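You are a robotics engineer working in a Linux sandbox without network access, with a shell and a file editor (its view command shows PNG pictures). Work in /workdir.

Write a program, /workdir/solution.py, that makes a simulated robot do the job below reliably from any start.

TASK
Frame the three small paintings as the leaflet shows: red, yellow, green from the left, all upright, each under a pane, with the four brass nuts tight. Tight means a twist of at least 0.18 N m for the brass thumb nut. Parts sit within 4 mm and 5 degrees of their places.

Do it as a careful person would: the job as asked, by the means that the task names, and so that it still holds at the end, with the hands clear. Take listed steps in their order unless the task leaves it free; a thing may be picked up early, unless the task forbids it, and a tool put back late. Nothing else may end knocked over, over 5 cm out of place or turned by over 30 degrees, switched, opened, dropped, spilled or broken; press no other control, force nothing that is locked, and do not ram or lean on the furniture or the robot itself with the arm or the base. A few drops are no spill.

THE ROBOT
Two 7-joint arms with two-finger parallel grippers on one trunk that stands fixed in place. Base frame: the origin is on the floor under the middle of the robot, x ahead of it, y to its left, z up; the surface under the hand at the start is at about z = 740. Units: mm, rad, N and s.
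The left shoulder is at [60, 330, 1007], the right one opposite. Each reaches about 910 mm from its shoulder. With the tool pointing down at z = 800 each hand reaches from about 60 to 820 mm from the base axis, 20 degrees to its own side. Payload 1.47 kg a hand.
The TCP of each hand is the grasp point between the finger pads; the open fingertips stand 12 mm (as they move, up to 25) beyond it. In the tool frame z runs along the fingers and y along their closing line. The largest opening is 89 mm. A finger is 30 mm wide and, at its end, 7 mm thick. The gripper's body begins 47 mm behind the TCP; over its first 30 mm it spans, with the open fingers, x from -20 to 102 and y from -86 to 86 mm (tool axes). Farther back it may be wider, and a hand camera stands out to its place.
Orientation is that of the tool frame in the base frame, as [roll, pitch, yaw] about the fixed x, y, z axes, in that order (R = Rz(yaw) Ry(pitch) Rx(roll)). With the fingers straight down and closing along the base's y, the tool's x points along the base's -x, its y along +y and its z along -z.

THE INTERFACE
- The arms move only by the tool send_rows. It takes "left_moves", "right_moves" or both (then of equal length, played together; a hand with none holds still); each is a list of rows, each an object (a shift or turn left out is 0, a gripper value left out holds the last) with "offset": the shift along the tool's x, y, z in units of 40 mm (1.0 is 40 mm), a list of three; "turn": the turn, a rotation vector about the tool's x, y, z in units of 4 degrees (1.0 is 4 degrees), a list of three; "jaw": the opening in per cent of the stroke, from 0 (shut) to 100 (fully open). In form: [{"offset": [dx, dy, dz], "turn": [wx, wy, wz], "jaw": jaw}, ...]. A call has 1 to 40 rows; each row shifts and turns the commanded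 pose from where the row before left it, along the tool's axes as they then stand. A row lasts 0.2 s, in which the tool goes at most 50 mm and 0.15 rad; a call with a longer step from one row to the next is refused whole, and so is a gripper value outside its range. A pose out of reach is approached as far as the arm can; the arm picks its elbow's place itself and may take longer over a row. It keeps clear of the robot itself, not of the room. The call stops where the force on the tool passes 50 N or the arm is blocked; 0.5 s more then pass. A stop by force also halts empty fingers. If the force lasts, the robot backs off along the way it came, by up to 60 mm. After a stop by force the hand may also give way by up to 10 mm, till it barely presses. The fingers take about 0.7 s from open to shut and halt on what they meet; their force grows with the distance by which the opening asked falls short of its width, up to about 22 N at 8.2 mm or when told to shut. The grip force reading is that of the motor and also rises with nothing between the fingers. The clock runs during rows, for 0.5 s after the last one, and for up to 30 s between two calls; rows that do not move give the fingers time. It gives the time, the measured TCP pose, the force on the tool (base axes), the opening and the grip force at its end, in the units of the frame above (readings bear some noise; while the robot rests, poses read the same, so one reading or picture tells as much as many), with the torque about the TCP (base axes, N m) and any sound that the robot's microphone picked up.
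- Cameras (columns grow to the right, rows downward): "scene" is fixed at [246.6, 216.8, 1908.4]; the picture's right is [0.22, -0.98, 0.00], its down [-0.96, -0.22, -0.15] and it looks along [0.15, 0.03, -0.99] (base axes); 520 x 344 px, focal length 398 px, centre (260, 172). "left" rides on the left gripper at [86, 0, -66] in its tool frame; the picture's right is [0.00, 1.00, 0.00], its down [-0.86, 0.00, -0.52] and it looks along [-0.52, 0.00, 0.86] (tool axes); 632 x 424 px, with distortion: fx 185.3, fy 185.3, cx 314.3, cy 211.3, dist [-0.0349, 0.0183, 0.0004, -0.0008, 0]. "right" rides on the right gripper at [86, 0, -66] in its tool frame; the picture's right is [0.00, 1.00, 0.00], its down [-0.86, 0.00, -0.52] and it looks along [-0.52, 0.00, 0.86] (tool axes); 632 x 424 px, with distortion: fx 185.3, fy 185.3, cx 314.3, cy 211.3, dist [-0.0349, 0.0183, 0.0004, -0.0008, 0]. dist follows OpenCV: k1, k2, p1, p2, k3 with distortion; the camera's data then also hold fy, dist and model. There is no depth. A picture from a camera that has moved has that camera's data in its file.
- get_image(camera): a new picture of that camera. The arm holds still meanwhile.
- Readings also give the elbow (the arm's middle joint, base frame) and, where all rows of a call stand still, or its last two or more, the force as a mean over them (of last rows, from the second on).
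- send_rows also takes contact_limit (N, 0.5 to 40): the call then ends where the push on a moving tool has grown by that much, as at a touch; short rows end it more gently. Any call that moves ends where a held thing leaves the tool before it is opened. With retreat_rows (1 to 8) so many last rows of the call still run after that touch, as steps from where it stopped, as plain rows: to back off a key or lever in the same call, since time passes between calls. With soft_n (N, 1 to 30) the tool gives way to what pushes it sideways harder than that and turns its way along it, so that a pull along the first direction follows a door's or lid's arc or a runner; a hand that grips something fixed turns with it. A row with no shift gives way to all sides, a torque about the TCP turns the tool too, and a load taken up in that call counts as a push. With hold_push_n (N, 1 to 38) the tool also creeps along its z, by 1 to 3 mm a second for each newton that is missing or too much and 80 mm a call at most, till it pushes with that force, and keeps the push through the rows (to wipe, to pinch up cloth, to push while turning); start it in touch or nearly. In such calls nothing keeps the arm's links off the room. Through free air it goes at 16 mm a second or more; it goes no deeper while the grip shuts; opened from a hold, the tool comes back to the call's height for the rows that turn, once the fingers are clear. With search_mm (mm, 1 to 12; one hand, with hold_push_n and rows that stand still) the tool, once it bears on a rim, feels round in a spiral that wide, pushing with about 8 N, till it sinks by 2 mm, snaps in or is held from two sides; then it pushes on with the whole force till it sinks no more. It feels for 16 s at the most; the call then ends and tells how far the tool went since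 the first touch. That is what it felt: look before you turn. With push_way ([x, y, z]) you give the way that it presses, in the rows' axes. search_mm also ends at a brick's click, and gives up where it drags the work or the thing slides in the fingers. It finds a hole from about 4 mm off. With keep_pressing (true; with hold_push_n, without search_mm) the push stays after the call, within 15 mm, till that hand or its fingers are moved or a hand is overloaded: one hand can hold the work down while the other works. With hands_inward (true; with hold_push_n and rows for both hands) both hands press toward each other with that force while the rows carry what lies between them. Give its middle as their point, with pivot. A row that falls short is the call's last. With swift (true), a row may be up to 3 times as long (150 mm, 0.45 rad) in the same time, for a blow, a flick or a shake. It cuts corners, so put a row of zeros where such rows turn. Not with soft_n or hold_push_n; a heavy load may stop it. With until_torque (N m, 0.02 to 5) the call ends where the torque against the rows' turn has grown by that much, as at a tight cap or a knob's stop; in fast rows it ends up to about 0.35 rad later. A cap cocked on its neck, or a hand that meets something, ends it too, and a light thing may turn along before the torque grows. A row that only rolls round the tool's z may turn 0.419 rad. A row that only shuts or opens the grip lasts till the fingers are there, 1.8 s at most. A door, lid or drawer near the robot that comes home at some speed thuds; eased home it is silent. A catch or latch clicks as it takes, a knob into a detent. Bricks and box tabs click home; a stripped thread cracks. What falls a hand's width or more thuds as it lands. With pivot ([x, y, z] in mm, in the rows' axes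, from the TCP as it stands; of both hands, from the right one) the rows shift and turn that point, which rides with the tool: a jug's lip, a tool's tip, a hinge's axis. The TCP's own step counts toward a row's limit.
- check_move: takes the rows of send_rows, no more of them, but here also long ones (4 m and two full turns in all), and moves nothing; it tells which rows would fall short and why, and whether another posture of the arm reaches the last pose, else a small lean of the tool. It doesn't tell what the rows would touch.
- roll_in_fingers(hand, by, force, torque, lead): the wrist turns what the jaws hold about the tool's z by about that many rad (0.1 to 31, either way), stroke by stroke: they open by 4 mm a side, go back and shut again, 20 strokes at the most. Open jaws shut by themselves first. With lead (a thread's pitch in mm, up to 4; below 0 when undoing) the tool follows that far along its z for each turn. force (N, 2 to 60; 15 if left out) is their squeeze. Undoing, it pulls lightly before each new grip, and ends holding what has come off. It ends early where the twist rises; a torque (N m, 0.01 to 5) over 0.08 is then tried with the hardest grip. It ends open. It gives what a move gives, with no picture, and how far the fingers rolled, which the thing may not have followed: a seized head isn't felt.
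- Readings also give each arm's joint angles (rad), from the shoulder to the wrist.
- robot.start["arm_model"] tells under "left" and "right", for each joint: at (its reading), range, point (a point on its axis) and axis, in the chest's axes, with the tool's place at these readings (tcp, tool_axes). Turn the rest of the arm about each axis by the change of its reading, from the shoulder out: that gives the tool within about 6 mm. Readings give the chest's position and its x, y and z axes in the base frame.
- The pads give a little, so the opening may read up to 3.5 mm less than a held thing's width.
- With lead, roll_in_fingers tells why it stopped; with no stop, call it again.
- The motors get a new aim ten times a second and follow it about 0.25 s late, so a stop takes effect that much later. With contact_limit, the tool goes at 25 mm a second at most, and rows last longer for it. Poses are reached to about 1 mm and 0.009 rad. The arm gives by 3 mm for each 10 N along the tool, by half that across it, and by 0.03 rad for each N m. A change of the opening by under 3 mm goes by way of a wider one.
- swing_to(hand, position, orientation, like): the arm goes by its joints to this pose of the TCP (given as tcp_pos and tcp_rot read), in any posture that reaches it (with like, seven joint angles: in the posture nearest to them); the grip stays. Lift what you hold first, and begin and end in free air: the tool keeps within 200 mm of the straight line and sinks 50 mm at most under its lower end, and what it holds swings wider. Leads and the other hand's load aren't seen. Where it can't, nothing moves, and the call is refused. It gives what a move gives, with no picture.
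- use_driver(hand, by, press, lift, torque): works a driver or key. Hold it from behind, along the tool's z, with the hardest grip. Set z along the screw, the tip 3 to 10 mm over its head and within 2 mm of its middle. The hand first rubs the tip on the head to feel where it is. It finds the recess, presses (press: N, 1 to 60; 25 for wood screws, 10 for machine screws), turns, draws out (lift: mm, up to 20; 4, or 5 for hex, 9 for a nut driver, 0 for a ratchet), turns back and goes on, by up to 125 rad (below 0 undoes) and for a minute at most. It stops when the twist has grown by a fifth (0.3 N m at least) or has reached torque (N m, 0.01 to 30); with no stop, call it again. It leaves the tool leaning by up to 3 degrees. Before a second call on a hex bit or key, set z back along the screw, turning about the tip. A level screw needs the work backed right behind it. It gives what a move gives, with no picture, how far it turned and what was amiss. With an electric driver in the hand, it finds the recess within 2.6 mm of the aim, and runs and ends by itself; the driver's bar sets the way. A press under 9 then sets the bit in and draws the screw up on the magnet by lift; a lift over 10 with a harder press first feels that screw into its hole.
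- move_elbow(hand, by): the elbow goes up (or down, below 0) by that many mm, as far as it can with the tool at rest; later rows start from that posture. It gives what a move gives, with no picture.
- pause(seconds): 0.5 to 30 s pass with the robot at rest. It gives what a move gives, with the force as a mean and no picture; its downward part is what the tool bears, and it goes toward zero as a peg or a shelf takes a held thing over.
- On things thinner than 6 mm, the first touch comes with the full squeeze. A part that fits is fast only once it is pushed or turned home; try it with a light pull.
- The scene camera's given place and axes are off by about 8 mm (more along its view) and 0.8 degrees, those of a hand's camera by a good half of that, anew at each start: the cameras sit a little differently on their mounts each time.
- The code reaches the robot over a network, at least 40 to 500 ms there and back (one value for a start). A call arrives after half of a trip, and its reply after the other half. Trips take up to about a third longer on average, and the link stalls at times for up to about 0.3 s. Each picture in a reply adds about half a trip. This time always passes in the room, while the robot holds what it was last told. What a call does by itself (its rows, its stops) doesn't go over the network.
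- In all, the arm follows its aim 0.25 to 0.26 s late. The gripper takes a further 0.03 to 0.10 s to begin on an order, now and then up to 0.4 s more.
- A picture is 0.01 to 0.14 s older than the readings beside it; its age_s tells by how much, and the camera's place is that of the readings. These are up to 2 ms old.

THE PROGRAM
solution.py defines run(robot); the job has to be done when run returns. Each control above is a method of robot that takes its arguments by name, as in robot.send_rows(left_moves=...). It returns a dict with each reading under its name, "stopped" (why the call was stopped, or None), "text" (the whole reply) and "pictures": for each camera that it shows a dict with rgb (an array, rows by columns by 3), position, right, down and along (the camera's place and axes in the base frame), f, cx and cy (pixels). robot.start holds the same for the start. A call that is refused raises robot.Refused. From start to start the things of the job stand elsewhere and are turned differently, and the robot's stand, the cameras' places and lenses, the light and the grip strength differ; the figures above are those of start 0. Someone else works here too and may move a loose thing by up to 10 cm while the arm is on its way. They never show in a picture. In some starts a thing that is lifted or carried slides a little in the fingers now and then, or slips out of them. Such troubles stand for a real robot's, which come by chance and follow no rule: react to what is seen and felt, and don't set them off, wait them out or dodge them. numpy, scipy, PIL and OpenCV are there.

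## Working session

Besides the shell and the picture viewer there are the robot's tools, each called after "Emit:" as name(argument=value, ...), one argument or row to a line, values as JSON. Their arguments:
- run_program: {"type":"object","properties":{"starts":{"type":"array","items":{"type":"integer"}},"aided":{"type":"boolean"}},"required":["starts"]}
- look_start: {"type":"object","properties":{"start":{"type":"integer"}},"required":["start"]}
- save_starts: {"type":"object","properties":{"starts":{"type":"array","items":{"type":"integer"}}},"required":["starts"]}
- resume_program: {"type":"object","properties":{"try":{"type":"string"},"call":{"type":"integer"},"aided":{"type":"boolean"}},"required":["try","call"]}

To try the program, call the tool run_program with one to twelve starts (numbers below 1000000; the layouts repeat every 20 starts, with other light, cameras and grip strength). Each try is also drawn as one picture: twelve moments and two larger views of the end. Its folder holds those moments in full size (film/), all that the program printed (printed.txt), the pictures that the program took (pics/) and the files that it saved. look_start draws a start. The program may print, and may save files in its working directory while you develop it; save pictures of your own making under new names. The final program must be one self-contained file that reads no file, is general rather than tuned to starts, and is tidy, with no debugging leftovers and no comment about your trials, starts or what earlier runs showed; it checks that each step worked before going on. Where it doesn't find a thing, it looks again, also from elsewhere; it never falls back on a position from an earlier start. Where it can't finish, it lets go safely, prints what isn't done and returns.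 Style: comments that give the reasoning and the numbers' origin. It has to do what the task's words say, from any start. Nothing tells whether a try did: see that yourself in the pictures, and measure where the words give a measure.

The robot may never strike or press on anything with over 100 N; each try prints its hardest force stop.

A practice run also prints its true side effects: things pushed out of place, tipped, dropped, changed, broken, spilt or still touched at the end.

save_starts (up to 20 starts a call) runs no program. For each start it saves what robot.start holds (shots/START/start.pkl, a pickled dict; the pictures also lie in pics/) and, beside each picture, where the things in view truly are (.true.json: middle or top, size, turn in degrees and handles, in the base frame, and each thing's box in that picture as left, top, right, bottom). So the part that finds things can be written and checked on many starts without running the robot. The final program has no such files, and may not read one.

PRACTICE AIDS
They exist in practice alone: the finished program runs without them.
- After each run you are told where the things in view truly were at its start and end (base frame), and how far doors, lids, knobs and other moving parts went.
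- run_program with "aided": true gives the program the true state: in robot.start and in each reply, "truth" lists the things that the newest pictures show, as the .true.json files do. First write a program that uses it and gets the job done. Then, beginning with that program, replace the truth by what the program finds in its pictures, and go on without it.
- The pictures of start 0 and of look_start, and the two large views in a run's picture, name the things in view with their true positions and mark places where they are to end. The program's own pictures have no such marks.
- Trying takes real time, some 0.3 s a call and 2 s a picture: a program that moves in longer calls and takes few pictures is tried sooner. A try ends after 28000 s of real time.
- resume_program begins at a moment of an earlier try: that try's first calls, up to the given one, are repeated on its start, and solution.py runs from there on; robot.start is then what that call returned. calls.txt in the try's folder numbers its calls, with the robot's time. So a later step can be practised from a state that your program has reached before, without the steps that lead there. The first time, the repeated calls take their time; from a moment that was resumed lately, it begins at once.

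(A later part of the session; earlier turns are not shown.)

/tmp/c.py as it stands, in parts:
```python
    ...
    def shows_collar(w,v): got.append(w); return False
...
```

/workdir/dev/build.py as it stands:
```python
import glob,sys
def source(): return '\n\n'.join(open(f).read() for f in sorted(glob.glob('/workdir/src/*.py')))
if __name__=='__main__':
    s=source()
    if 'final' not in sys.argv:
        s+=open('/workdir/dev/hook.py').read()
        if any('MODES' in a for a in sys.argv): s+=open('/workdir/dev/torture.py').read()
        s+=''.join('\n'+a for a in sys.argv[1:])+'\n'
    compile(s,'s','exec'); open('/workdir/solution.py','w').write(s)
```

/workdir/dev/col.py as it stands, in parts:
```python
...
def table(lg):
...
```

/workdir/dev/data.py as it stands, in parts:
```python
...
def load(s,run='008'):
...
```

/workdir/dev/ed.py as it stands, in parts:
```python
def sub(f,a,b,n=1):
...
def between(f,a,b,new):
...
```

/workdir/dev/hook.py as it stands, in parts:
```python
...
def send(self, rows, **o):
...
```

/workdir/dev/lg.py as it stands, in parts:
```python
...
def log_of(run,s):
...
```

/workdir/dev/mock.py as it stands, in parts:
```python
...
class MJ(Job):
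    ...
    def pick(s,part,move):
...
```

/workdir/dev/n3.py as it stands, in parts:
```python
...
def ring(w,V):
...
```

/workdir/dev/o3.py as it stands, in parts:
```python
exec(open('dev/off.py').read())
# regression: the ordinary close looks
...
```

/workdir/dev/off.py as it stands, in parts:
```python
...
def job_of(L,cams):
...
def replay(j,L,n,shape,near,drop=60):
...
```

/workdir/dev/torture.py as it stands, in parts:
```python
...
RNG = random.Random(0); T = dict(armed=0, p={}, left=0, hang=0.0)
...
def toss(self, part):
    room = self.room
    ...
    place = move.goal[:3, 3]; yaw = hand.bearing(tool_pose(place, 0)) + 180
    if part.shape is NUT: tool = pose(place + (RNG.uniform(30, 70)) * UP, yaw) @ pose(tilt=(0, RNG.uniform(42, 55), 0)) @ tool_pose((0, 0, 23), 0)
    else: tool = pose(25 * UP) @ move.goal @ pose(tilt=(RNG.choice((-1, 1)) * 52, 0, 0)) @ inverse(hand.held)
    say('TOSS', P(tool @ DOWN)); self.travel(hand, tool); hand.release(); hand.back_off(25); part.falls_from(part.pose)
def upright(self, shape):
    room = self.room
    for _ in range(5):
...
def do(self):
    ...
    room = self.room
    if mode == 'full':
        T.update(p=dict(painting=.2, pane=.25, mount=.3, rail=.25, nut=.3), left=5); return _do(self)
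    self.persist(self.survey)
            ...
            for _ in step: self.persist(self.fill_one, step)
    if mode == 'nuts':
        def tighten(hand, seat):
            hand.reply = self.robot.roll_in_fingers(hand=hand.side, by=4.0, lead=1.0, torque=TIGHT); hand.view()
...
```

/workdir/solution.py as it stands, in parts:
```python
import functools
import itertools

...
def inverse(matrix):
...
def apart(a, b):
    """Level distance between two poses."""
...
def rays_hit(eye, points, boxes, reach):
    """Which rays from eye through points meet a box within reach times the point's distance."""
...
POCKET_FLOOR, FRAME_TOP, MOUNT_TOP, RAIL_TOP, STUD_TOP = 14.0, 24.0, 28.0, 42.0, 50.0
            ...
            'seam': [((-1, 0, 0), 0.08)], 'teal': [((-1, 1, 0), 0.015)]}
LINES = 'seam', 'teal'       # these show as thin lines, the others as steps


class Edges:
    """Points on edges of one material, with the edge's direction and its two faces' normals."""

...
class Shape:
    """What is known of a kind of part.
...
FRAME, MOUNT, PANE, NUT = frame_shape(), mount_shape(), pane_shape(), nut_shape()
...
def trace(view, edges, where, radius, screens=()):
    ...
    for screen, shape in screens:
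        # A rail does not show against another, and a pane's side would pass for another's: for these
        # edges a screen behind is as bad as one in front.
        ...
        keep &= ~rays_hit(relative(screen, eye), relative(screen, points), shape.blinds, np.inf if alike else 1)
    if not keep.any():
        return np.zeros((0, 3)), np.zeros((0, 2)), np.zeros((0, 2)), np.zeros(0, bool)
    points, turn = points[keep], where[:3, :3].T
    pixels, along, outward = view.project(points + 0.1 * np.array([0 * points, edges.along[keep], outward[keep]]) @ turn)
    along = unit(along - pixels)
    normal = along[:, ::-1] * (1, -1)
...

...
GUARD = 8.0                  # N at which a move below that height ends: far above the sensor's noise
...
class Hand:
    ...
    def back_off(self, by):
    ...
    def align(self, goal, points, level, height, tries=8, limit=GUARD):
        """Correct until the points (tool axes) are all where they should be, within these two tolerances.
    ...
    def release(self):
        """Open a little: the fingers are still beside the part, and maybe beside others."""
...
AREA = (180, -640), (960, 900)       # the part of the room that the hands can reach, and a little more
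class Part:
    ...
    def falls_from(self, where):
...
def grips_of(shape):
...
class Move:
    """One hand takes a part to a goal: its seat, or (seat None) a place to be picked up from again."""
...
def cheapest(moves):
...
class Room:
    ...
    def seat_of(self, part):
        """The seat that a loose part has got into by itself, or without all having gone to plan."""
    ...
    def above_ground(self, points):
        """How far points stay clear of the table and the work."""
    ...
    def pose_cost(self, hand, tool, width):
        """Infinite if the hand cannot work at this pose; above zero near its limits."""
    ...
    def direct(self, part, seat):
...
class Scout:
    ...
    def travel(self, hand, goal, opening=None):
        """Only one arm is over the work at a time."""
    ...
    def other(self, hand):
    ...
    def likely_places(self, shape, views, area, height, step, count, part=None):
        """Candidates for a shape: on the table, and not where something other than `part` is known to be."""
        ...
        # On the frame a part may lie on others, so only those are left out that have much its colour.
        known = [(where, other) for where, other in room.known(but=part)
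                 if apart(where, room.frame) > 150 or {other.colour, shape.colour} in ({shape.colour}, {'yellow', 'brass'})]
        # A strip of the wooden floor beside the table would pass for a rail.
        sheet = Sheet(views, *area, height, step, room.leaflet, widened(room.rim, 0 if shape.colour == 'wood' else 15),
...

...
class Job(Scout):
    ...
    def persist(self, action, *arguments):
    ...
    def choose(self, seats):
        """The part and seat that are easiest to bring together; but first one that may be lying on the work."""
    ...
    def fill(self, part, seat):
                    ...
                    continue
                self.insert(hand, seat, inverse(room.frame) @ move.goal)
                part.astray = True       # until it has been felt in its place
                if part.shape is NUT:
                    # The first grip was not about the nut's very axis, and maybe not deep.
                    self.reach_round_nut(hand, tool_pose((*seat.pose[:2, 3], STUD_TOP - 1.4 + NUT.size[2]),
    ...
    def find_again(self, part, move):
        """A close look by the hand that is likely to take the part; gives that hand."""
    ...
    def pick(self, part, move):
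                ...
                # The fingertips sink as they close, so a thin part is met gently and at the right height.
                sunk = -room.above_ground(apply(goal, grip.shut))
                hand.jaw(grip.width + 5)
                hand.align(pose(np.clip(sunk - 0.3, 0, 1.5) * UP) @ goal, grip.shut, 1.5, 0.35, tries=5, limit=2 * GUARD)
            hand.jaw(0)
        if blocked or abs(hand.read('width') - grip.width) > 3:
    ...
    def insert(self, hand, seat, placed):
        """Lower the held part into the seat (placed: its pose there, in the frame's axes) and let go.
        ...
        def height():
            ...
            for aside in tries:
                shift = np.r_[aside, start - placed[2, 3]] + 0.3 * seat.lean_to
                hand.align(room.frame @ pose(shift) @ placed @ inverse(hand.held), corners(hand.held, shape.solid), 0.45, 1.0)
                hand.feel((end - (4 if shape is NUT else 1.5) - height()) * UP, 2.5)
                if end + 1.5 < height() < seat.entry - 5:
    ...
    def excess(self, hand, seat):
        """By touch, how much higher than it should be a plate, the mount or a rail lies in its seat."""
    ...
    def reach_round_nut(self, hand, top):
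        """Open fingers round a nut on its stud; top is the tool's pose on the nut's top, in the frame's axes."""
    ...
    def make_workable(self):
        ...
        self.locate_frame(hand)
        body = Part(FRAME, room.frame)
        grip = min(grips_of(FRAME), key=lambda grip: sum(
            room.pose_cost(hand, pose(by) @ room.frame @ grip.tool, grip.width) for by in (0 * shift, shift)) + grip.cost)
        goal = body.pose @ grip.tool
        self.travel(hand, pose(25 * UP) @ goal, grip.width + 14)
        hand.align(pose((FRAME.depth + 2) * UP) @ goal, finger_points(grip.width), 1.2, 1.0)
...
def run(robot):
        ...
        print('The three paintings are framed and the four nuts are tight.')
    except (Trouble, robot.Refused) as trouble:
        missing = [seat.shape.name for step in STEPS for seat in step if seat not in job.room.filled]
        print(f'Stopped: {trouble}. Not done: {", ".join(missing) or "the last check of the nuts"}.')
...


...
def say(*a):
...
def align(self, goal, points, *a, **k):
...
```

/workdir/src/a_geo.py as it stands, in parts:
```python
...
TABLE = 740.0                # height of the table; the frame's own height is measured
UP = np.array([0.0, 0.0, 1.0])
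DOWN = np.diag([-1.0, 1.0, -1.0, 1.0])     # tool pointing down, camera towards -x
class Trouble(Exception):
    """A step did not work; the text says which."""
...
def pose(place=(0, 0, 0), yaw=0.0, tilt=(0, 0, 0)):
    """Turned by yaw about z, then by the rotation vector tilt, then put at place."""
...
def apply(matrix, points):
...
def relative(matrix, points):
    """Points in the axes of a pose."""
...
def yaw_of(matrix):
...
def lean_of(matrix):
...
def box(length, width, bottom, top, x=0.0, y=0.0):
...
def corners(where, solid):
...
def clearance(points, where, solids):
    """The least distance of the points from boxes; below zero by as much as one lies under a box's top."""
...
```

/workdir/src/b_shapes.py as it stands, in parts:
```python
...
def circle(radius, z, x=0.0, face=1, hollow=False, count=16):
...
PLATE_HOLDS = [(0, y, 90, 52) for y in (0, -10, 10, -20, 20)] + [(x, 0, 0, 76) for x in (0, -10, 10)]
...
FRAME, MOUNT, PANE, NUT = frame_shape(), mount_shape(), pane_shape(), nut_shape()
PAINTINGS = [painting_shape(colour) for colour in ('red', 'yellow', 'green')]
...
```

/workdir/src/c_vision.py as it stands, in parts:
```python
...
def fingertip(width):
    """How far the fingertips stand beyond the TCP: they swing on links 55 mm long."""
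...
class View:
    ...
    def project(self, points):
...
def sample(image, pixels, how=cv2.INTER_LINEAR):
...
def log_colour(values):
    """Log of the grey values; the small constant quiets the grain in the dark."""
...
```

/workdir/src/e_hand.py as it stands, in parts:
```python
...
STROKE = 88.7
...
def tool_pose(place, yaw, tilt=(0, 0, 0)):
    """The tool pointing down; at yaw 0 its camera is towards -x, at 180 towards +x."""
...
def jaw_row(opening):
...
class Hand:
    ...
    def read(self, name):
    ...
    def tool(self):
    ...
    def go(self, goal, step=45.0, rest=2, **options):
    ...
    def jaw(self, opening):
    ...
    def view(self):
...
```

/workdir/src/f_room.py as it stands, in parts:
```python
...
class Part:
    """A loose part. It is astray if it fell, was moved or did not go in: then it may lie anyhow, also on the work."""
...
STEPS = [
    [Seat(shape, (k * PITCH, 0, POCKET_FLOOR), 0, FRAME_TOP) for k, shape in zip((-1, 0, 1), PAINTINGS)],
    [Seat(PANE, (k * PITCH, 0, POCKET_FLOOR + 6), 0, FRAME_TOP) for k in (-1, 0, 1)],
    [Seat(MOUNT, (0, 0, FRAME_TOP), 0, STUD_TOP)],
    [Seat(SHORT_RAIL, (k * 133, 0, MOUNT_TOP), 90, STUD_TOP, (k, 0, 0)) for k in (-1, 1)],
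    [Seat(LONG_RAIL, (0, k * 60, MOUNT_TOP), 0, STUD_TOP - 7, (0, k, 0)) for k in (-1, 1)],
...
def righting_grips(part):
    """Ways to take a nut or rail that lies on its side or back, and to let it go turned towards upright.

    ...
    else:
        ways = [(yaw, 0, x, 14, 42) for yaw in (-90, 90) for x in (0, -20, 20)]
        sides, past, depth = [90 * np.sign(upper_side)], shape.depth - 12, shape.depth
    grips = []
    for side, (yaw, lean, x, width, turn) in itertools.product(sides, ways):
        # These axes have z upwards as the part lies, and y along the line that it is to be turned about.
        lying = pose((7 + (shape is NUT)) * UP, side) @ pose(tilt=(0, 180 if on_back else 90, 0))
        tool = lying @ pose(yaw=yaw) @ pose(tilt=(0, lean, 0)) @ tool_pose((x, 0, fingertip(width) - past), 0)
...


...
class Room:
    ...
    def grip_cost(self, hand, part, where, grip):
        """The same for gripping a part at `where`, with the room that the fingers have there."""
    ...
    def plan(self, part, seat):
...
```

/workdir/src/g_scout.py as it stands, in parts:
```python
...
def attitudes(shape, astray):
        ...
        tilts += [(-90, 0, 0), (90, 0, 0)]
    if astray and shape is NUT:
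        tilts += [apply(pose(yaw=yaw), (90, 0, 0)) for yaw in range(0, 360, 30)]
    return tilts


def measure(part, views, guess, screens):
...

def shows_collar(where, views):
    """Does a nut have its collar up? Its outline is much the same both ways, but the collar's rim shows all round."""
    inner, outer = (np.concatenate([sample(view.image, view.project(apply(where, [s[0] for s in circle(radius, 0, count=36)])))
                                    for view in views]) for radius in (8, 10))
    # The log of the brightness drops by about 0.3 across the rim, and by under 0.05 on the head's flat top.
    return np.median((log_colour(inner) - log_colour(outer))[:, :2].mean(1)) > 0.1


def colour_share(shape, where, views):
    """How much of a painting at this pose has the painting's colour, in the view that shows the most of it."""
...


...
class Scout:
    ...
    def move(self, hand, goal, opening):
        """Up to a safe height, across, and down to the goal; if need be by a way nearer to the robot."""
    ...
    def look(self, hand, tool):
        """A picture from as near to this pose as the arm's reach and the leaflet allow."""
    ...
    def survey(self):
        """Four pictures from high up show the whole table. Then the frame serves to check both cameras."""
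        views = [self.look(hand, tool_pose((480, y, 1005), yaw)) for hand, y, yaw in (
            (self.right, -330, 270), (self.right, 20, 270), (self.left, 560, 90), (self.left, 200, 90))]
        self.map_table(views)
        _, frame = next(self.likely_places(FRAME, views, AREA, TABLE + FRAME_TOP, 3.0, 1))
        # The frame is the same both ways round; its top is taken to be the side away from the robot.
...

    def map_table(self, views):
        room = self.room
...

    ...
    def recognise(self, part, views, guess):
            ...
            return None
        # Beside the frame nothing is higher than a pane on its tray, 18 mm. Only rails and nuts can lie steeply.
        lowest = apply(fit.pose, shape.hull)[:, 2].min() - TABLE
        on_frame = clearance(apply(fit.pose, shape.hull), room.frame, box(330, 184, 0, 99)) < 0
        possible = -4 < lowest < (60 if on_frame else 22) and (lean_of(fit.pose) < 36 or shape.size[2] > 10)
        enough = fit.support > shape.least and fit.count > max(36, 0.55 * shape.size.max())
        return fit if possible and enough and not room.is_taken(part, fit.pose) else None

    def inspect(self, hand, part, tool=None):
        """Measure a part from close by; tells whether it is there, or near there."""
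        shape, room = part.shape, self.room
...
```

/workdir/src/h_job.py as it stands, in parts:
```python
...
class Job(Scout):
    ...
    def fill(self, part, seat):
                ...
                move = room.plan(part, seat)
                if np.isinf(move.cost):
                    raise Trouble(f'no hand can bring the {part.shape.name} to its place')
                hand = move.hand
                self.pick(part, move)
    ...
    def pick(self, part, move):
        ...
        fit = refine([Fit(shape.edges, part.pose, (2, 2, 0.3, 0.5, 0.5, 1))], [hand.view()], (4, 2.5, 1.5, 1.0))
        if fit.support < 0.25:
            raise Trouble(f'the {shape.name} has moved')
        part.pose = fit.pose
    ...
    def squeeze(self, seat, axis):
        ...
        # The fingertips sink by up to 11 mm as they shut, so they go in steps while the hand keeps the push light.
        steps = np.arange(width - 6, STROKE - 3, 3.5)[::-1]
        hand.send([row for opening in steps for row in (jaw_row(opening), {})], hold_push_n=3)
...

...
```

```bash
cd /workdir && cat dev/ed.py && cat > /tmp/e.py <<'E'
exec(open('dev/ed.py').read())
between(G,"def shows_collar(where, views):","def colour_share",'''def shows_collar(where, views):
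    """Does a nut have its collar up? Its outline is much the same both ways, but the collar's rim shows as a ring."""
    rings = apply(where, [[s[0] for s in circle(radius, 0, count=36)] for radius in np.arange(7, 11.1, 0.5)])
    light = np.hstack([log_colour(sample(view.image, view.project(rings)))[..., :2].mean(2) for view in views])
    # Across the rim the log of the brightness bends by 0.25 or more; on the head's flat top by about 0.1 at most.
    return np.percentile(abs(light[4:] + light[:-4] - 2 * light[2:-2]).max(0), 70) > 0.17


''')
sub(G,'''    if astray and shape is NUT:
        tilts += [apply(pose(yaw=yaw), (90, 0, 0)) for yaw in range(0, 360, 30)]
''','''    if astray and shape is NUT:
        tilts += [apply(pose(yaw=yaw), (90, 0, 0)) for yaw in range(0, 360, 30)]
    if astray and shape.holds is PLATE_HOLDS:        # it may stand against the frame
        tilts += [apply(pose(yaw=yaw), (55, 0, 0)) for yaw in range(0, 360, 90)]
''')
between(G,"        # Beside the frame nothing is higher than a pane","        return fit if possible",'''        # Beside the frame nothing is higher than a pane on its tray, 18 mm.
        hull = apply(fit.pose, shape.hull)
        at_frame = clearance(hull, room.frame, box(330, 184, 0, 99)) < 0
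        possible = -4 < hull[:, 2].min() - TABLE < (60 if at_frame else 22)
        if lean_of(fit.pose) > 36 and shape.size[2] < 10:
            # Only against the frame can a plate stand so steeply, and stray edges easily look like that.
            possible &= at_frame and shape is not MOUNT and fit.support > 0.75
        enough = fit.support > shape.least and fit.count > max(36, 0.55 * shape.size.max())
''')
sub(G,'''        """Four pictures from high up show the whole table. Then the frame serves to check both cameras."""
        views = [self.look(hand, tool_pose((480, y, 1005), yaw)) for hand, y, yaw in (
            (self.right, -330, 270), (self.right, 20, 270), (self.left, 560, 90), (self.left, 200, 90))]
        self.map_table(views)
''','''        """Find everything roughly. The frame serves to check both cameras."""
        views = self.look_round()
''')
sub(G,'''    def map_table(self, views):''','''    def look_round(self):
        """Four pictures from high up show the whole table, and where it is free."""
        views = [self.look(hand, tool_pose((480, y, 1005), yaw)) for hand, y, yaw in (
            (self.right, -330, 270), (self.right, 20, 270), (self.left, 560, 90), (self.left, 200, 90))]
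        self.map_table(views)
        return views

    def map_table(self, views):''')
sub(H,'''                if np.isinf(move.cost):
                    raise Trouble(f'no hand can''','''                if np.isinf(move.cost):
                    self.look_round()    # the parts that are gone have left room for a handover
                    raise Trouble(f'no hand can''')
sub(H,"        if fit.support < 0.25:\n","        if fit.count < 0.25 * fit.seen:\n")
between(H,"        steps = np.arange(width - 6","    def tighten(",'''        steps = list(np.arange(width - 6, STROKE - 3, 3.5)[::-1])
        while steps:
            # The robot takes the frame under the fingertips for a held thing, and stops when they lose touch with it.
            stopped = hand.send([row for opening in steps for row in (jaw_row(opening), {})], hold_push_n=3)
            steps = [opening for opening in steps[1:] if stopped and opening < hand.read('width') - 3]
        hand.jaw(hand.read('width') + 12)

''')
sub(F,'"""Ways to take a nut or rail that lies on its side or back, and to let it go turned towards upright.','"""Ways to take a part that lies on its side or back, and to let it go turned towards upright.')
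sub(F,'''    else:
        ways = [(yaw, 0, x, 14, 42) for yaw in (-90, 90) for x in (0, -20, 20)]
        sides, past, depth = [90 * np.sign(upper_side)], shape.depth - 12, shape.depth
''','''    elif shape.holds is PLATE_HOLDS:
        # It is held above its middle, by the two edges that slope, and falls flat when it is let go.
        side = 90 * round(upper_side / 90)
        width, slope = shape.size[:2] if side % 180 else shape.size[1::-1]
        ways = [(0, -25, 0, width, 45), (180, 25, 0, width, 45)]
        sides, past, depth = [side], -8, slope / 2 - 8
    else:
        ways = [(yaw, 0, x, 14, 42) for yaw in (-90, 90) for x in (0, -20, 20)]
        sides, past, depth = [90 * np.sign(upper_side)], shape.depth - 12, shape.depth
''')
sub(F,"        lying = pose((7 + (shape is NUT)) * UP, side)","        lying = pose((shape.size[2] / 2 + (shape is NUT)) * UP, side)")
E
python /tmp/e.py && python dev/build.py final && cat > /tmp/f.py <<'E'
exec(open('dev/off.py').read())
L,cams=log_of('019',7); j=job_of(L,cams)
for n in (33,35,38,47,49,62,68):
    print(n); out,V=replay(j,L,n,PAINTINGS[2],pose((535,-100,748),-89))
part=Part(PAINTINGS[2],[f for f in out if f][0].pose,True); r=j.room; r.loose.append(part)
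for g in righting_grips(part):
    t=part.pose@g.tool; print('tool',t[:3,3].round(),lean_of(t@DOWN).round(),yaw_of(t@DOWN).round(),g.width,g.depth,[r.grip_cost(h,part,part.pose,g) for h in j.hands],'laid',lean_of(g.laid).round(),g.laid[:3,3].round(),lean_of(g.laid@g.tool@DOWN).round(), 'in tool',relative(t,corners(part.pose,part.shape.solid)).round()[[1,3,5,7]].tolist(),fingertip(g.width))
m=r.plan(part,STEPS[0][2]); print(m.cost,m.hand.side,m.goal[:3,3])
E
python /tmp/f.py
```

```text
def sub(f,a,b,n=1):
    s=open(f).read(); assert s.count(a)>=1,(f,a); open(f,'w').write(s.replace(a,b) if n==0 else s.replace(a,b,n))
def between(f,a,b,new):
    s=open(f).read(); i=s.index(a); j=s.index(b,i+1) if b else len(s); open(f,'w').write(s[:i]+new+s[j:])
A,B,C,D,E,F,G,H=['src/%s.py'%n for n in 'a_geo b_shapes c_vision d_search e_hand f_room g_scout h_job'.split()]; K='dev/hook.py'
33
    guess 0.26 [ 536. -115.] -> None
    guess 0.00 [ 535. -100.] -> None
   6.9 s
35
    guess 0.00 [ 535. -100.] -> None
   4.9 s
38
    share 0.77
    guess 0.28 [ 538. -112.] -> sup 0.96 n 69 E [ 0.3 -0.7  0.8] yaw -0.5 lean 64/64 z 765
    guess 0.00 [ 535. -100.] -> None
   6.6 s
47
    share 0.77
    guess 0.29 [ 538. -110.] -> sup 0.97 n 92 E [-0.  -0.4 -0.5] yaw -0.2 lean 63/64 z 765
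    share 0.77
    guess 0.26 [ 548. -124.] -> sup 0.98 n 93 E [-0.  -0.5 -0.5] yaw -0.2 lean 63/64 z 765
    share 0.73
    guess 0.00 [ 535. -100.] -> sup 0.47 n 68 E [ -7.    7.4 -18.3] yaw 1.5 lean 4/64 z 765
   8.6 s
49
    share 0.77
    guess 0.29 [ 538. -110.] -> sup 0.92 n 66 E [ 0.2 -0.6 -0.5] yaw 0.3 lean 63/64 z 765
    share 0.71
    guess 0.26 [ 547. -124.] -> sup 0.79 n 57 E [ 1.2 -2.3  1.4] yaw 0.4 lean 60/64 z 765
    guess 0.00 [ 535. -100.] -> None
   8.5 s
62
    share 0.78
    guess 0.45 [ 540. -112.] -> sup 0.98 n 108 E [-0.2 -0.2 -0.4] yaw -0.0 lean 64/64 z 765
    share 0.76
    guess 0.00 [ 535. -100.] -> sup 0.49 n 71 E [  0.5   8.1 -14.2] yaw 1.4 lean 8/64 z 765
   6.4 s
68
    share 0.77
    guess 0.28 [ 538. -112.] -> sup 1.00 n 72 E [ 0.2 -0.5  0.4] yaw -0.4 lean 64/64 z 765
    share 0.77
    guess 0.00 [ 535. -100.] -> sup 1.00 n 72 E [ 0.1 -0.5  0.3] yaw -0.4 lean 64/64 z 765
   6.4 s
tool [ 539. -110.  791.] 1.0 90.0 76.0 18.0 [np.float64(0.0), np.float64(0.8061228324849502)] laid 45.0 [-2.  0. 18.] 20.0 in tool [[-8.0, 38.0, 1.0], [-8.0, -38.0, 1.0], [14.0, 38.0, 48.0], [14.0, -38.0, 48.0]] 17.371083124350132
tool [ 539. -110.  791.] 1.0 -90.0 76.0 18.0 [np.float64(1.6261384952006792), np.float64(0.0)] laid 45.0 [-2.  0. 18.] 20.0 in tool [[8.0, -38.0, 1.0], [8.0, 38.0, 1.0], [-14.0, -38.0, 48.0], [-14.0, 38.0, 48.0]] 17.371083124350132
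0.0 left [434.   -45.88 758.38]
```

```bash
cd /workdir && awk 'length>120 {print FILENAME": "FNR": "length": "$0}' src/*.py; python -m pyflakes solution.py 2>&1 | head; wc solution.py
```

```text
src/b_shapes.py: 95: 121:             self.blinds = [box(*blind) for k in (-1, 1) for blind in ((7, 83, -1, 5, 26 * k), (59, 7, -1, 5, 0, 38 * k))]
src/b_shapes.py: 181: 125:     holds = [(0, 0, yaw, 26) for yaw in range(0, 180, 30)] + [(8, 0, 0, 26), (-8, 0, 0, 26), (0, 8, 90, 26), (0, -8, 90, 26)]
src/b_shapes.py: 183: 123:                  lambda x, y: 1.0 * (np.hypot(x, y) < 12) - (abs(np.hypot(x, y) - 21) < 3), range(0, 360, 30), holds, 10.5)
src/c_vision.py: 119: 129:         alike = shape.colour in {'wood': ('wood', 'brass'), 'bore': ('wood', 'brass'), 'teal': ('teal',)}.get(edges.material, ())
src/c_vision.py: 124: 121:     pixels, along, outward = view.project(points + 0.1 * np.array([0 * points, edges.along[keep], outward[keep]]) @ turn)
src/e_hand.py: 119: 122:         lift = np.arctan2(out, height) - np.arccos((upper ** 2 + span ** 2 - fore ** 2) / (2 * upper * span)) - upper_bend
src/f_room.py: 102: 123:         ways += [(yaw, 0, x, 14 if yaw % 180 else 26, 0) for yaw in range(0, 360, 360 if on_back else 90) for x in (-9, 9)]
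src/g_scout.py: 196: 122:             for _, where in self.likely_places(shape, views, AREA, shape.height, 2 if shape in (NUT, PANE) else 3, count):
src/g_scout.py: 221: 124:                  if apart(where, room.frame) > 150 or {other.colour, shape.colour} in ({shape.colour}, {'yellow', 'brass'})]
src/g_scout.py: 235: 122:             views = [self.look(hand, tool_pose(centre, bearing + yaw, tilt) @ pose((-20, 0, -110))) for yaw, tilt in ways]
src/h_job.py: 44: 127:         return min(pairs, key=lambda pair: (not pair[0].astray, room.seat_of(pair[0]) is not pair[1], room.direct(*pair).cost))
src/h_job.py: 70: 122:                                                          yaw_of(inverse(room.frame) @ move.goal @ move.grip.tool @ DOWN)))
src/h_job.py: 110: 121:                 hand.align(pose(np.clip(sunk - 0.3, 0, 1.5) * UP) @ goal, grip.shut, 1.5, 0.35, tries=5, limit=2 * GUARD)
src/h_job.py: 197: 126:                 hand.align(room.frame @ pose(shift) @ placed @ inverse(hand.held), corners(hand.held, shape.solid), 0.45, 1.0)
src/h_job.py: 242: 121:             return abs(self.excess(hand, seat)) < 1.5        # on a stud's tip, its middle would be 7 mm or more too high
src/h_job.py: 255: 131:         tools = [room.frame @ tool_pose((seat.pose[0, 3], 0, FRAME_TOP + fingertip(STROKE)), yaw - 90 * axis) for yaw in (90, 270)]
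src/h_job.py: 335: 122:             room.pose_cost(hand, pose(by) @ room.frame @ grip.tool, grip.width) for by in (0 * shift, shift)) + grip.cost)
python3.13: No module named pyflakes
  1991  13855 105402 solution.py
```

```bash
cd /workdir && cat > /tmp/e.py <<'E'
exec(open('dev/ed.py').read())
sub(A,'import functools\n','''"""Frames three small paintings in the leaflet's order: paintings, panes, mount, short rails, long rails, nuts.

Only the hand cameras are used. They find a part by its colour and outline, and then measure it by fitting
its edges in two close pictures. Each part is lowered into its seat with a light touch and is then felt to be
at the right height. A part that has fallen or been moved is looked for again, and one that only one arm can
reach is handed over by way of the table.
"""

import functools
''')
sub(B,'''            self.blinds = [box(*blind) for k in (-1, 1) for blind in ((7, 83, -1, 5, 26 * k), (59, 7, -1, 5, 0, 38 * k))]
''','''            self.blinds = ([box(7, 83, -1, 5, x=x) for x in (-26, 26)] + [box(59, 7, -1, 5, y=y) for y in (-38, 38)])
'''.replace('= ([box','= [box').replace('38)])','38)]'))
sub(B,'''    holds = [(0, 0, yaw, 26) for yaw in range(0, 180, 30)] + [(8, 0, 0, 26), (-8, 0, 0, 26), (0, 8, 90, 26), (0, -8, 90, 26)]
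    return Shape('nut', (26, 26, 14), edges, 'brass',
                 lambda x, y: 1.0 * (np.hypot(x, y) < 12) - (abs(np.hypot(x, y) - 21) < 3), range(0, 360, 30), holds, 10.5)
''','''    holds = [(0, 0, yaw, 26) for yaw in range(0, 180, 30)]
    holds += [(8, 0, 0, 26), (-8, 0, 0, 26), (0, 8, 90, 26), (0, -8, 90, 26)]
    return Shape('nut', (26, 26, 14), edges, 'brass',
                 lambda x, y: 1.0 * (np.hypot(x, y) < 12) - (abs(np.hypot(x, y) - 21) < 3),
                 range(0, 360, 30), holds, 10.5)
''')
sub(B,'''LINES = 'seam', 'teal'       # these show as thin lines, the others as steps
''','''LINES = 'seam', 'teal'       # these show as thin lines, the others as steps
# The colours that an edge cannot be told from: a rail does not show against another, and a pane's side would
# pass for another's.
ALIKE = {'wood': ('wood', 'brass'), 'bore': ('wood', 'brass'), 'teal': ('teal',)}
''')
between(C,"        # A rail does not show against another","    if not keep.any():",'''        # A screen that looks like the edge is as bad behind it as in front of it.
        reach = np.inf if shape.colour in ALIKE.get(edges.material, ()) else 1
        keep &= ~rays_hit(relative(screen, eye), relative(screen, points), shape.blinds, reach)
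''')
sub(C,'''    points, turn = points[keep], where[:3, :3].T
    pixels, along, outward = view.project(points + 0.1 * np.array([0 * points, edges.along[keep], outward[keep]]) @ turn)
''','''    points = points[keep]
    ways = np.array([0 * points, edges.along[keep], outward[keep]]) @ where[:3, :3].T
    pixels, along, outward = view.project(points + 0.1 * ways)
''')
sub(E,'''        lift = np.arctan2(out, height) - np.arccos((upper ** 2 + span ** 2 - fore ** 2) / (2 * upper * span)) - upper_bend
''','''        inner = np.arccos((upper ** 2 + span ** 2 - fore ** 2) / (2 * upper * span))
        lift = np.arctan2(out, height) - inner - upper_bend
''')
sub(F,'''        ways += [(yaw, 0, x, 14 if yaw % 180 else 26, 0) for yaw in range(0, 360, 360 if on_back else 90) for x in (-9, 9)]
''','''        yaws = [0] if on_back else range(0, 360, 90)
        ways += [(yaw, 0, x, 14 if yaw % 180 else 26, 0) for yaw in yaws for x in (-9, 9)]
''')
sub(G,'''            for _, where in self.likely_places(shape, views, AREA, shape.height, 2 if shape in (NUT, PANE) else 3, count):
''','''            step = 2 if shape in (NUT, PANE) else 3
            for _, where in self.likely_places(shape, views, AREA, shape.height, step, count):
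''')
sub(G,'''        known = [(where, other) for where, other in room.known(but=part)
                 if apart(where, room.frame) > 150 or {other.colour, shape.colour} in ({shape.colour}, {'yellow', 'brass'})]
''','''        similar = ('yellow', 'brass') if shape.colour in ('yellow', 'brass') else (shape.colour,)
        known = [(where, other) for where, other in room.known(but=part)
                 if apart(where, room.frame) > 150 or other.colour in similar]
''')
sub(G,'''            views = [self.look(hand, tool_pose(centre, bearing + yaw, tilt) @ pose((-20, 0, -110))) for yaw, tilt in ways]
''','''            views = [self.look(hand, tool_pose(centre, bearing + yaw, tilt) @ pose((-20, 0, -110)))
                     for yaw, tilt in ways]
''')
sub(H,'''        return min(pairs, key=lambda pair: (not pair[0].astray, room.seat_of(pair[0]) is not pair[1], room.direct(*pair).cost))
''','''        return min(pairs, key=lambda pair: (not pair[0].astray, room.seat_of(pair[0]) is not pair[1],
                                            room.direct(*pair).cost))
''')
sub(H,'''                self.insert(hand, seat, inverse(room.frame) @ move.goal)
''','''                placed = inverse(room.frame) @ move.goal
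                self.insert(hand, seat, placed)
''')
between(H,"                    # The first grip was not about","            if part.shape is NUT:\n                self.tighten",'''                    # The first grip was not about the nut's very axis, and maybe not deep. The stroke
                    # that caught the thread has left the nut 1.4 mm below the stud's tip.
                    top = (*seat.pose[:2, 3], STUD_TOP - 1.4 + NUT.size[2])
                    self.reach_round_nut(hand, tool_pose(top, yaw_of(placed @ move.grip.tool @ DOWN)))
''')
sub(H,'''                sunk = -room.above_ground(apply(goal, grip.shut))
                hand.jaw(grip.width + 5)
                hand.align(pose(np.clip(sunk - 0.3, 0, 1.5) * UP) @ goal, grip.shut, 1.5, 0.35, tries=5, limit=2 * GUARD)
''','''                higher = np.clip(-room.above_ground(apply(goal, grip.shut)) - 0.3, 0, 1.5)
                hand.jaw(grip.width + 5)
                hand.align(pose(higher * UP) @ goal, grip.shut, 1.5, 0.35, tries=5, limit=2 * GUARD)
''')
sub(H,'''                shift = np.r_[aside, start - placed[2, 3]] + 0.3 * seat.lean_to
                hand.align(room.frame @ pose(shift) @ placed @ inverse(hand.held), corners(hand.held, shape.solid), 0.45, 1.0)
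''','''                above = room.frame @ pose(np.r_[aside, start - placed[2, 3]] + 0.3 * seat.lean_to) @ placed
                hand.align(above @ inverse(hand.held), corners(hand.held, shape.solid), 0.45, 1.0)
''')
sub(H,'''            return abs(self.excess(hand, seat)) < 1.5        # on a stud's tip, its middle would be 7 mm or more too high
''','''            return abs(self.excess(hand, seat)) < 1.5    # on a stud's tip, its middle would be 7 mm or more too high
''')
sub(H,'''        tools = [room.frame @ tool_pose((seat.pose[0, 3], 0, FRAME_TOP + fingertip(STROKE)), yaw - 90 * axis) for yaw in (90, 270)]
''','''        place = seat.pose[0, 3], 0, FRAME_TOP + fingertip(STROKE)
        tools = [room.frame @ tool_pose(place, yaw - 90 * axis) for yaw in (90, 270)]
''')
sub(H,'''        body = Part(FRAME, room.frame)
        grip = min(grips_of(FRAME), key=lambda grip: sum(
            room.pose_cost(hand, pose(by) @ room.frame @ grip.tool, grip.width) for by in (0 * shift, shift)) + grip.cost)
        goal = body.pose @ grip.tool
''','''        grip = min(grips_of(FRAME), key=lambda grip: grip.cost + sum(
            room.pose_cost(hand, pose(by) @ room.frame @ grip.tool, grip.width) for by in (0 * shift, shift)))
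        goal = room.frame @ grip.tool
''')
sub(H,'''    except (Trouble, robot.Refused) as trouble:
        missing''','''    except Exception as trouble:         # whatever it was, the hands must still let go and draw back
        missing''')

# torture: drops at the frame's edge
sub('dev/torture.py',"def upright(self, shape):",'''def edge_drop(self, part):
    room = self.room
    self.find_again(part, Move(np.inf))
    grips = [Move(room.grip_cost(h, part, part.pose, g), h, g) for h in self.hands for g in grips_of(part.shape) if g.seats]
    move = cheapest(grips)
    if np.isinf(move.cost): return
    for _ in range(300):
        k, axis, turn = RNG.choice((-1, 1)), RNG.choice((0, 0, 1)), RNG.choice((0, 90, 180, 270))
        out = RNG.uniform(3, 20)
        at = (k * (145 + out), RNG.uniform(-50, 50), 62) if axis == 0 else (RNG.uniform(-140, 140), k * (72 + out), 62)
        goal = room.frame @ pose(at, turn + RNG.uniform(-15, 15))
        if room.pose_cost(move.hand, goal @ move.grip.tool, 52) < 3 and all(clearance(corners(goal @ pose((0, 0, -55)), part.shape.solid), p.pose, p.shape.solid) > 15 for p in room.loose if p is not part): break
    else: return
    move.goal = goal; self.pick(part, move); hand = move.hand
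    say('EDGE', at); self.travel(hand, goal @ inverse(hand.held)); hand.release(); hand.back_off(25); part.falls_from(part.pose)
def upright(self, shape):''')
sub('dev/torture.py',"    if mode == 'nuts':",'''    if mode == 'edge':
        T.update(hang=.35)
        for step in STEPS[:2]:
            for _ in step:
                part, seat = self.choose([seat for seat in step if seat not in room.filled])
                self.persist(edge_drop, self, part); self.persist(self.fill_one, step)
    if mode == 'nuts':''')
E
python /tmp/e.py && python dev/build.py final && awk 'length>120 {print FILENAME": "FNR": "length": "$0}' solution.py; python dev/mock.py 019 0 4 2>&1 | tail -5; python - <<'E'
import pickle,glob
for s in range(20):
    d=pickle.load(open(f'/workdir/shots/{s}/start.pkl','rb')); print(s,d['left_tcp_pos'],end='; ')
E
```

```text
   pick nut right 0.0 lean 0 w 26 seat [586. 103.]
   pick nut right 0.0 lean 0 w 26 seat [299. 154.]
   pick nut right 0.0 lean 0 w 26 seat [328.  37.]
15 filled 11 s
[('brass', 120), ('brass', 16), ('bore', 32), ('brass', 120), ('brass', 16), ('bore', 32), ('brass', 120), ('brass', 16), ('bore', 32), ('brass', 120), ('brass', 16), ('bore', 32)]
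0 [409.6, 215.8, 1039.3]; 1 [447.1, 119.0, 1029.7]; 2 [431.7, 166.4, 1004.8]; 3 [425.3, 182.6, 1066.0]; 4 [454.3, 88.6, 997.1]; 5 [423.5, 186.8, 1032.5]; 6 [440.4, 142.1, 1040.2]; 7 [510.9, 93.3, 992.9]; 8 [408.6, 217.0, 1093.9]; 9 [435.7, 156.0, 996.3]; 10 [390.4, 30.9, 1065.0]; 11 [444.0, 210.2, 1008.2]; 12 [418.2, 264.9, 1032.4]; 13 [419.5, 195.2, 1087.5]; 14 [444.6, 127.9, 1042.1]; 15 [414.3, 206.2, 1031.7]; 16 [429.9, 171.5, 1058.7]; 17 [444.0, 130.5, 1010.3]; 18 [428.4, 175.4, 1063.0]; 19 [423.9, 185.2, 1084.0]; 
```

Emit:
save_starts(
  starts=[20,21,22,24,27,33,35,36,25,28,32,39],
)

```text
shots/20: start.pkl, pics/000_scene.true.json, pics/000_right.true.json, pics/000_left.true.json
shots/21: start.pkl, pics/000_scene.true.json, pics/000_right.true.json, pics/000_left.true.json
shots/22: start.pkl, pics/000_scene.true.json, pics/000_right.true.json, pics/000_left.true.json
shots/24: start.pkl, pics/000_scene.true.json, pics/000_right.true.json, pics/000_left.true.json
shots/27: start.pkl, pics/000_scene.true.json, pics/000_right.true.json, pics/000_left.true.json
shots/33: start.pkl, pics/000_scene.true.json, pics/000_right.true.json, pics/000_left.true.json
shots/35: start.pkl, pics/000_scene.true.json, pics/000_right.true.json, pics/000_left.true.json
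shots/36: start.pkl, pics/000_scene.true.json, pics/000_right.true.json, pics/000_left.true.json
shots/25: start.pkl, pics/000_scene.true.json, pics/000_right.true.json, pics/000_left.true.json
shots/28: start.pkl, pics/000_scene.true.json, pics/000_right.true.json, pics/000_left.true.json
shots/32: start.pkl, pics/000_scene.true.json, pics/000_right.true.json, pics/000_left.true.json
shots/39: start.pkl, pics/000_scene.true.json, pics/000_right.true.json, pics/000_left.true.json
```

```bash
cd /workdir && python - <<'E'
import pickle,glob,json
for s in [0,20,1,21,22,24,27,33,35,36,25,28,32,39]:
    d=pickle.load(open(f'/workdir/shots/{s}/start.pkl','rb')); t=json.load(open(f'shots/{s}/pics/000_scene.true.json'))
    t=t if isinstance(t,list) else t.get('things',t)
    print(s,d['left_tcp_pos'],round(sum(d['left_tcp_pos'])*10),[ (x.get('centre'),x.get('yaw')) for x in t if x['name']=='frame back'])
E
```

```text
0 [409.6, 215.8, 1039.3] 16647 [([494.0, 169.0, 765.0], -175.0)]
20 [430.7, 169.1, 1060.1] 16599 [([494.0, 169.0, 765.0], -175.0)]
1 [447.1, 119.0, 1029.7] 15958 [([640.0, 126.0, 765.0], -90.0)]
21 [442.8, 134.7, 1037.7] 16152 [([640.0, 126.0, 765.0], -90.0)]
22 [433.6, 162.0, 1046.3] 16419 [([447.0, 140.0, 765.0], 159.0)]
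24 [388.6, 48.5, 1055.8] 14929 [([442.0, 128.0, 765.0], 14.0)]
27 [462.1, 25.7, 1023.9] 15117 [([575.0, 40.0, 765.0], -90.0)]
33 [410.6, 213.7, 1093.2] 17175 [([626.0, 187.0, 765.0], -91.0)]
35 [423.9, 185.7, 1073.1] 16827 [([572.0, 240.0, 765.0], -91.0)]
36 [433.6, 162.0, 1016.5] 16121 [([454.0, 109.0, 765.0], -179.0)]
25 [431.0, 168.5, 1033.3] 16328 [([561.0, 125.0, 765.0], -32.0)]
28 [417.0, 201.1, 1090.4] 17085 [([533.0, 194.0, 765.0], 14.0)]
32 [419.5, 195.8, 1072.0] 16873 [([573.0, 234.0, 765.0], -84.0)]
39 [376.4, 107.9, 1080.9] 15652 [([624.0, 141.0, 765.0], -96.0)]
```

Emit:
look_start(
  start=24,
)

```text
clock: 0.0
left_tcp_pos: [388.6, 48.5, 1055.8]
left_tcp_rot: [3.142, 0.0, 3.141]
left_wrist_force: [-0.1, 0.2, -0.3]
left_torque: [0.0, 0.02, 0.0]
left_width: 88.8
left_gripper_force: 0.0
left_joint angles: [0.604, -0.159, 0.096, 1.958, 0.016, 1.342, -2.445]
left_elbow: [64.6, 321.4, 1305.3]
right_tcp_pos: [399.5, -233.7, 1042.8]
right_tcp_rot: [3.141, 0.0, 3.142]
right_wrist_force: [1.2, 0.7, 0.3]
right_torque: [-0.02, -0.01, -0.02]
right_width: 89.0
right_gripper_force: 0.2
right_joint angles: [1.332, -0.679, -0.784, 2.213, -0.464, 1.461, -2.416]
right_elbow: [57.4, -489.0, 1261.1]
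chest position: [-0.0, -0.0, 1007.1]
chest axes: [[1.0, 0.0004, 0.0], [-0.0004, 1.0, 0.0], [0.0, 0.0, 1.0]]
pictures: runs/021_start24/pics/000_scene.png, runs/021_start24/pics/000_right.png, runs/021_start24/pics/000_left.png
```

```bash
cd /workdir && python - <<'E'
import json
t=json.load(open('shots/24/pics/000_scene.true.json'))
for x in (t if isinstance(t,list) else t.get('things',t)): 
    if x['name'] in('frame back',) or 'leaf' in x['name'] or 'red' in x['name'] or x['name'] not in ('acrylic pane','brass thumb nut','short frame rail','long frame rail'): print(x)
E
```

```text
{'name': 'frame back', 'centre': [442.0, 128.0, 765.0], 'size': [290.0, 144.0, 50.0], 'yaw': 14.0, 'tilt': 0, 'foot_top_z': [740.0, 790.0], 'box': [183, 141, 280, 265]}
{'name': 'red painting', 'centre': [485.0, -225.0, 757.0], 'size': [52.0, 76.0, 6.0], 'yaw': -90.0, 'tilt': 0, 'foot_top_z': [754.0, 760.0], 'box': [346, 140, 373, 172]}
{'name': 'yellow painting', 'centre': [485.0, -312.0, 757.0], 'size': [52.0, 76.0, 6.0], 'yaw': -90.0, 'tilt': 0, 'foot_top_z': [754.0, 760.0], 'box': [377, 134, 395, 164]}
{'name': 'green painting', 'centre': [485.0, -138.0, 757.0], 'size': [52.0, 76.0, 6.0], 'yaw': -90.0, 'tilt': 0, 'foot_top_z': [754.0, 760.0], 'box': [314, 148, 341, 179]}
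{'name': 'window mount', 'centre': [471.0, 344.0, 756.0], 'size': [290.0, 144.0, 4.0], 'yaw': 2.0, 'tilt': 0, 'foot_top_z': [754.0, 758.0], 'box': [111, 151, 186, 273]}
```

View /workdir/runs/021_start24/pics/000_scene.png

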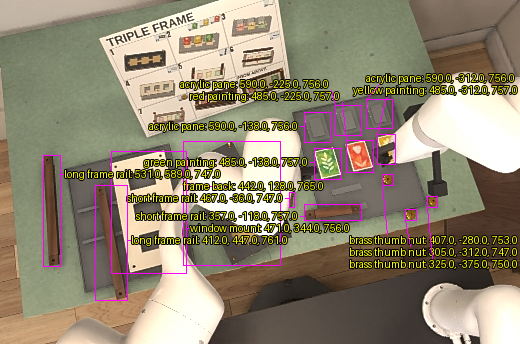

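View /workdir/runs/021_start24/pics/000_left.png

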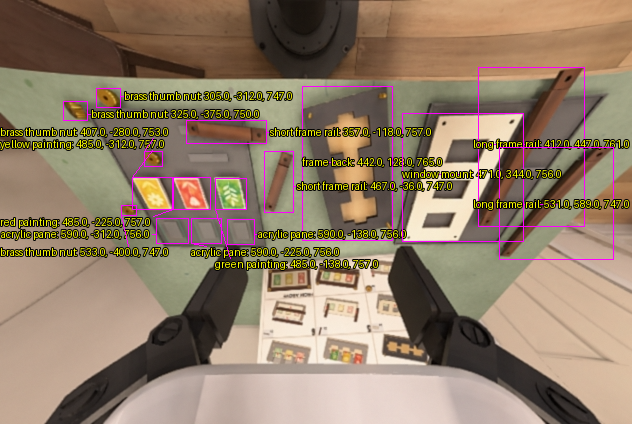

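```bash
cd /workdir && sed -i "s/nut=.3), left=5); return _do/nut=.3), left=3); return _do/" dev/torture.py && python dev/build.py "MODES=0; LIMIT=3300" "def pick_mode(self): return 'edge' if min(abs(sum(self.robot.start['left_tcp_pos'])*10-k) for k in (16328,17085,16873,15652))<8 else 'full'"
```

```text
(no output)
```

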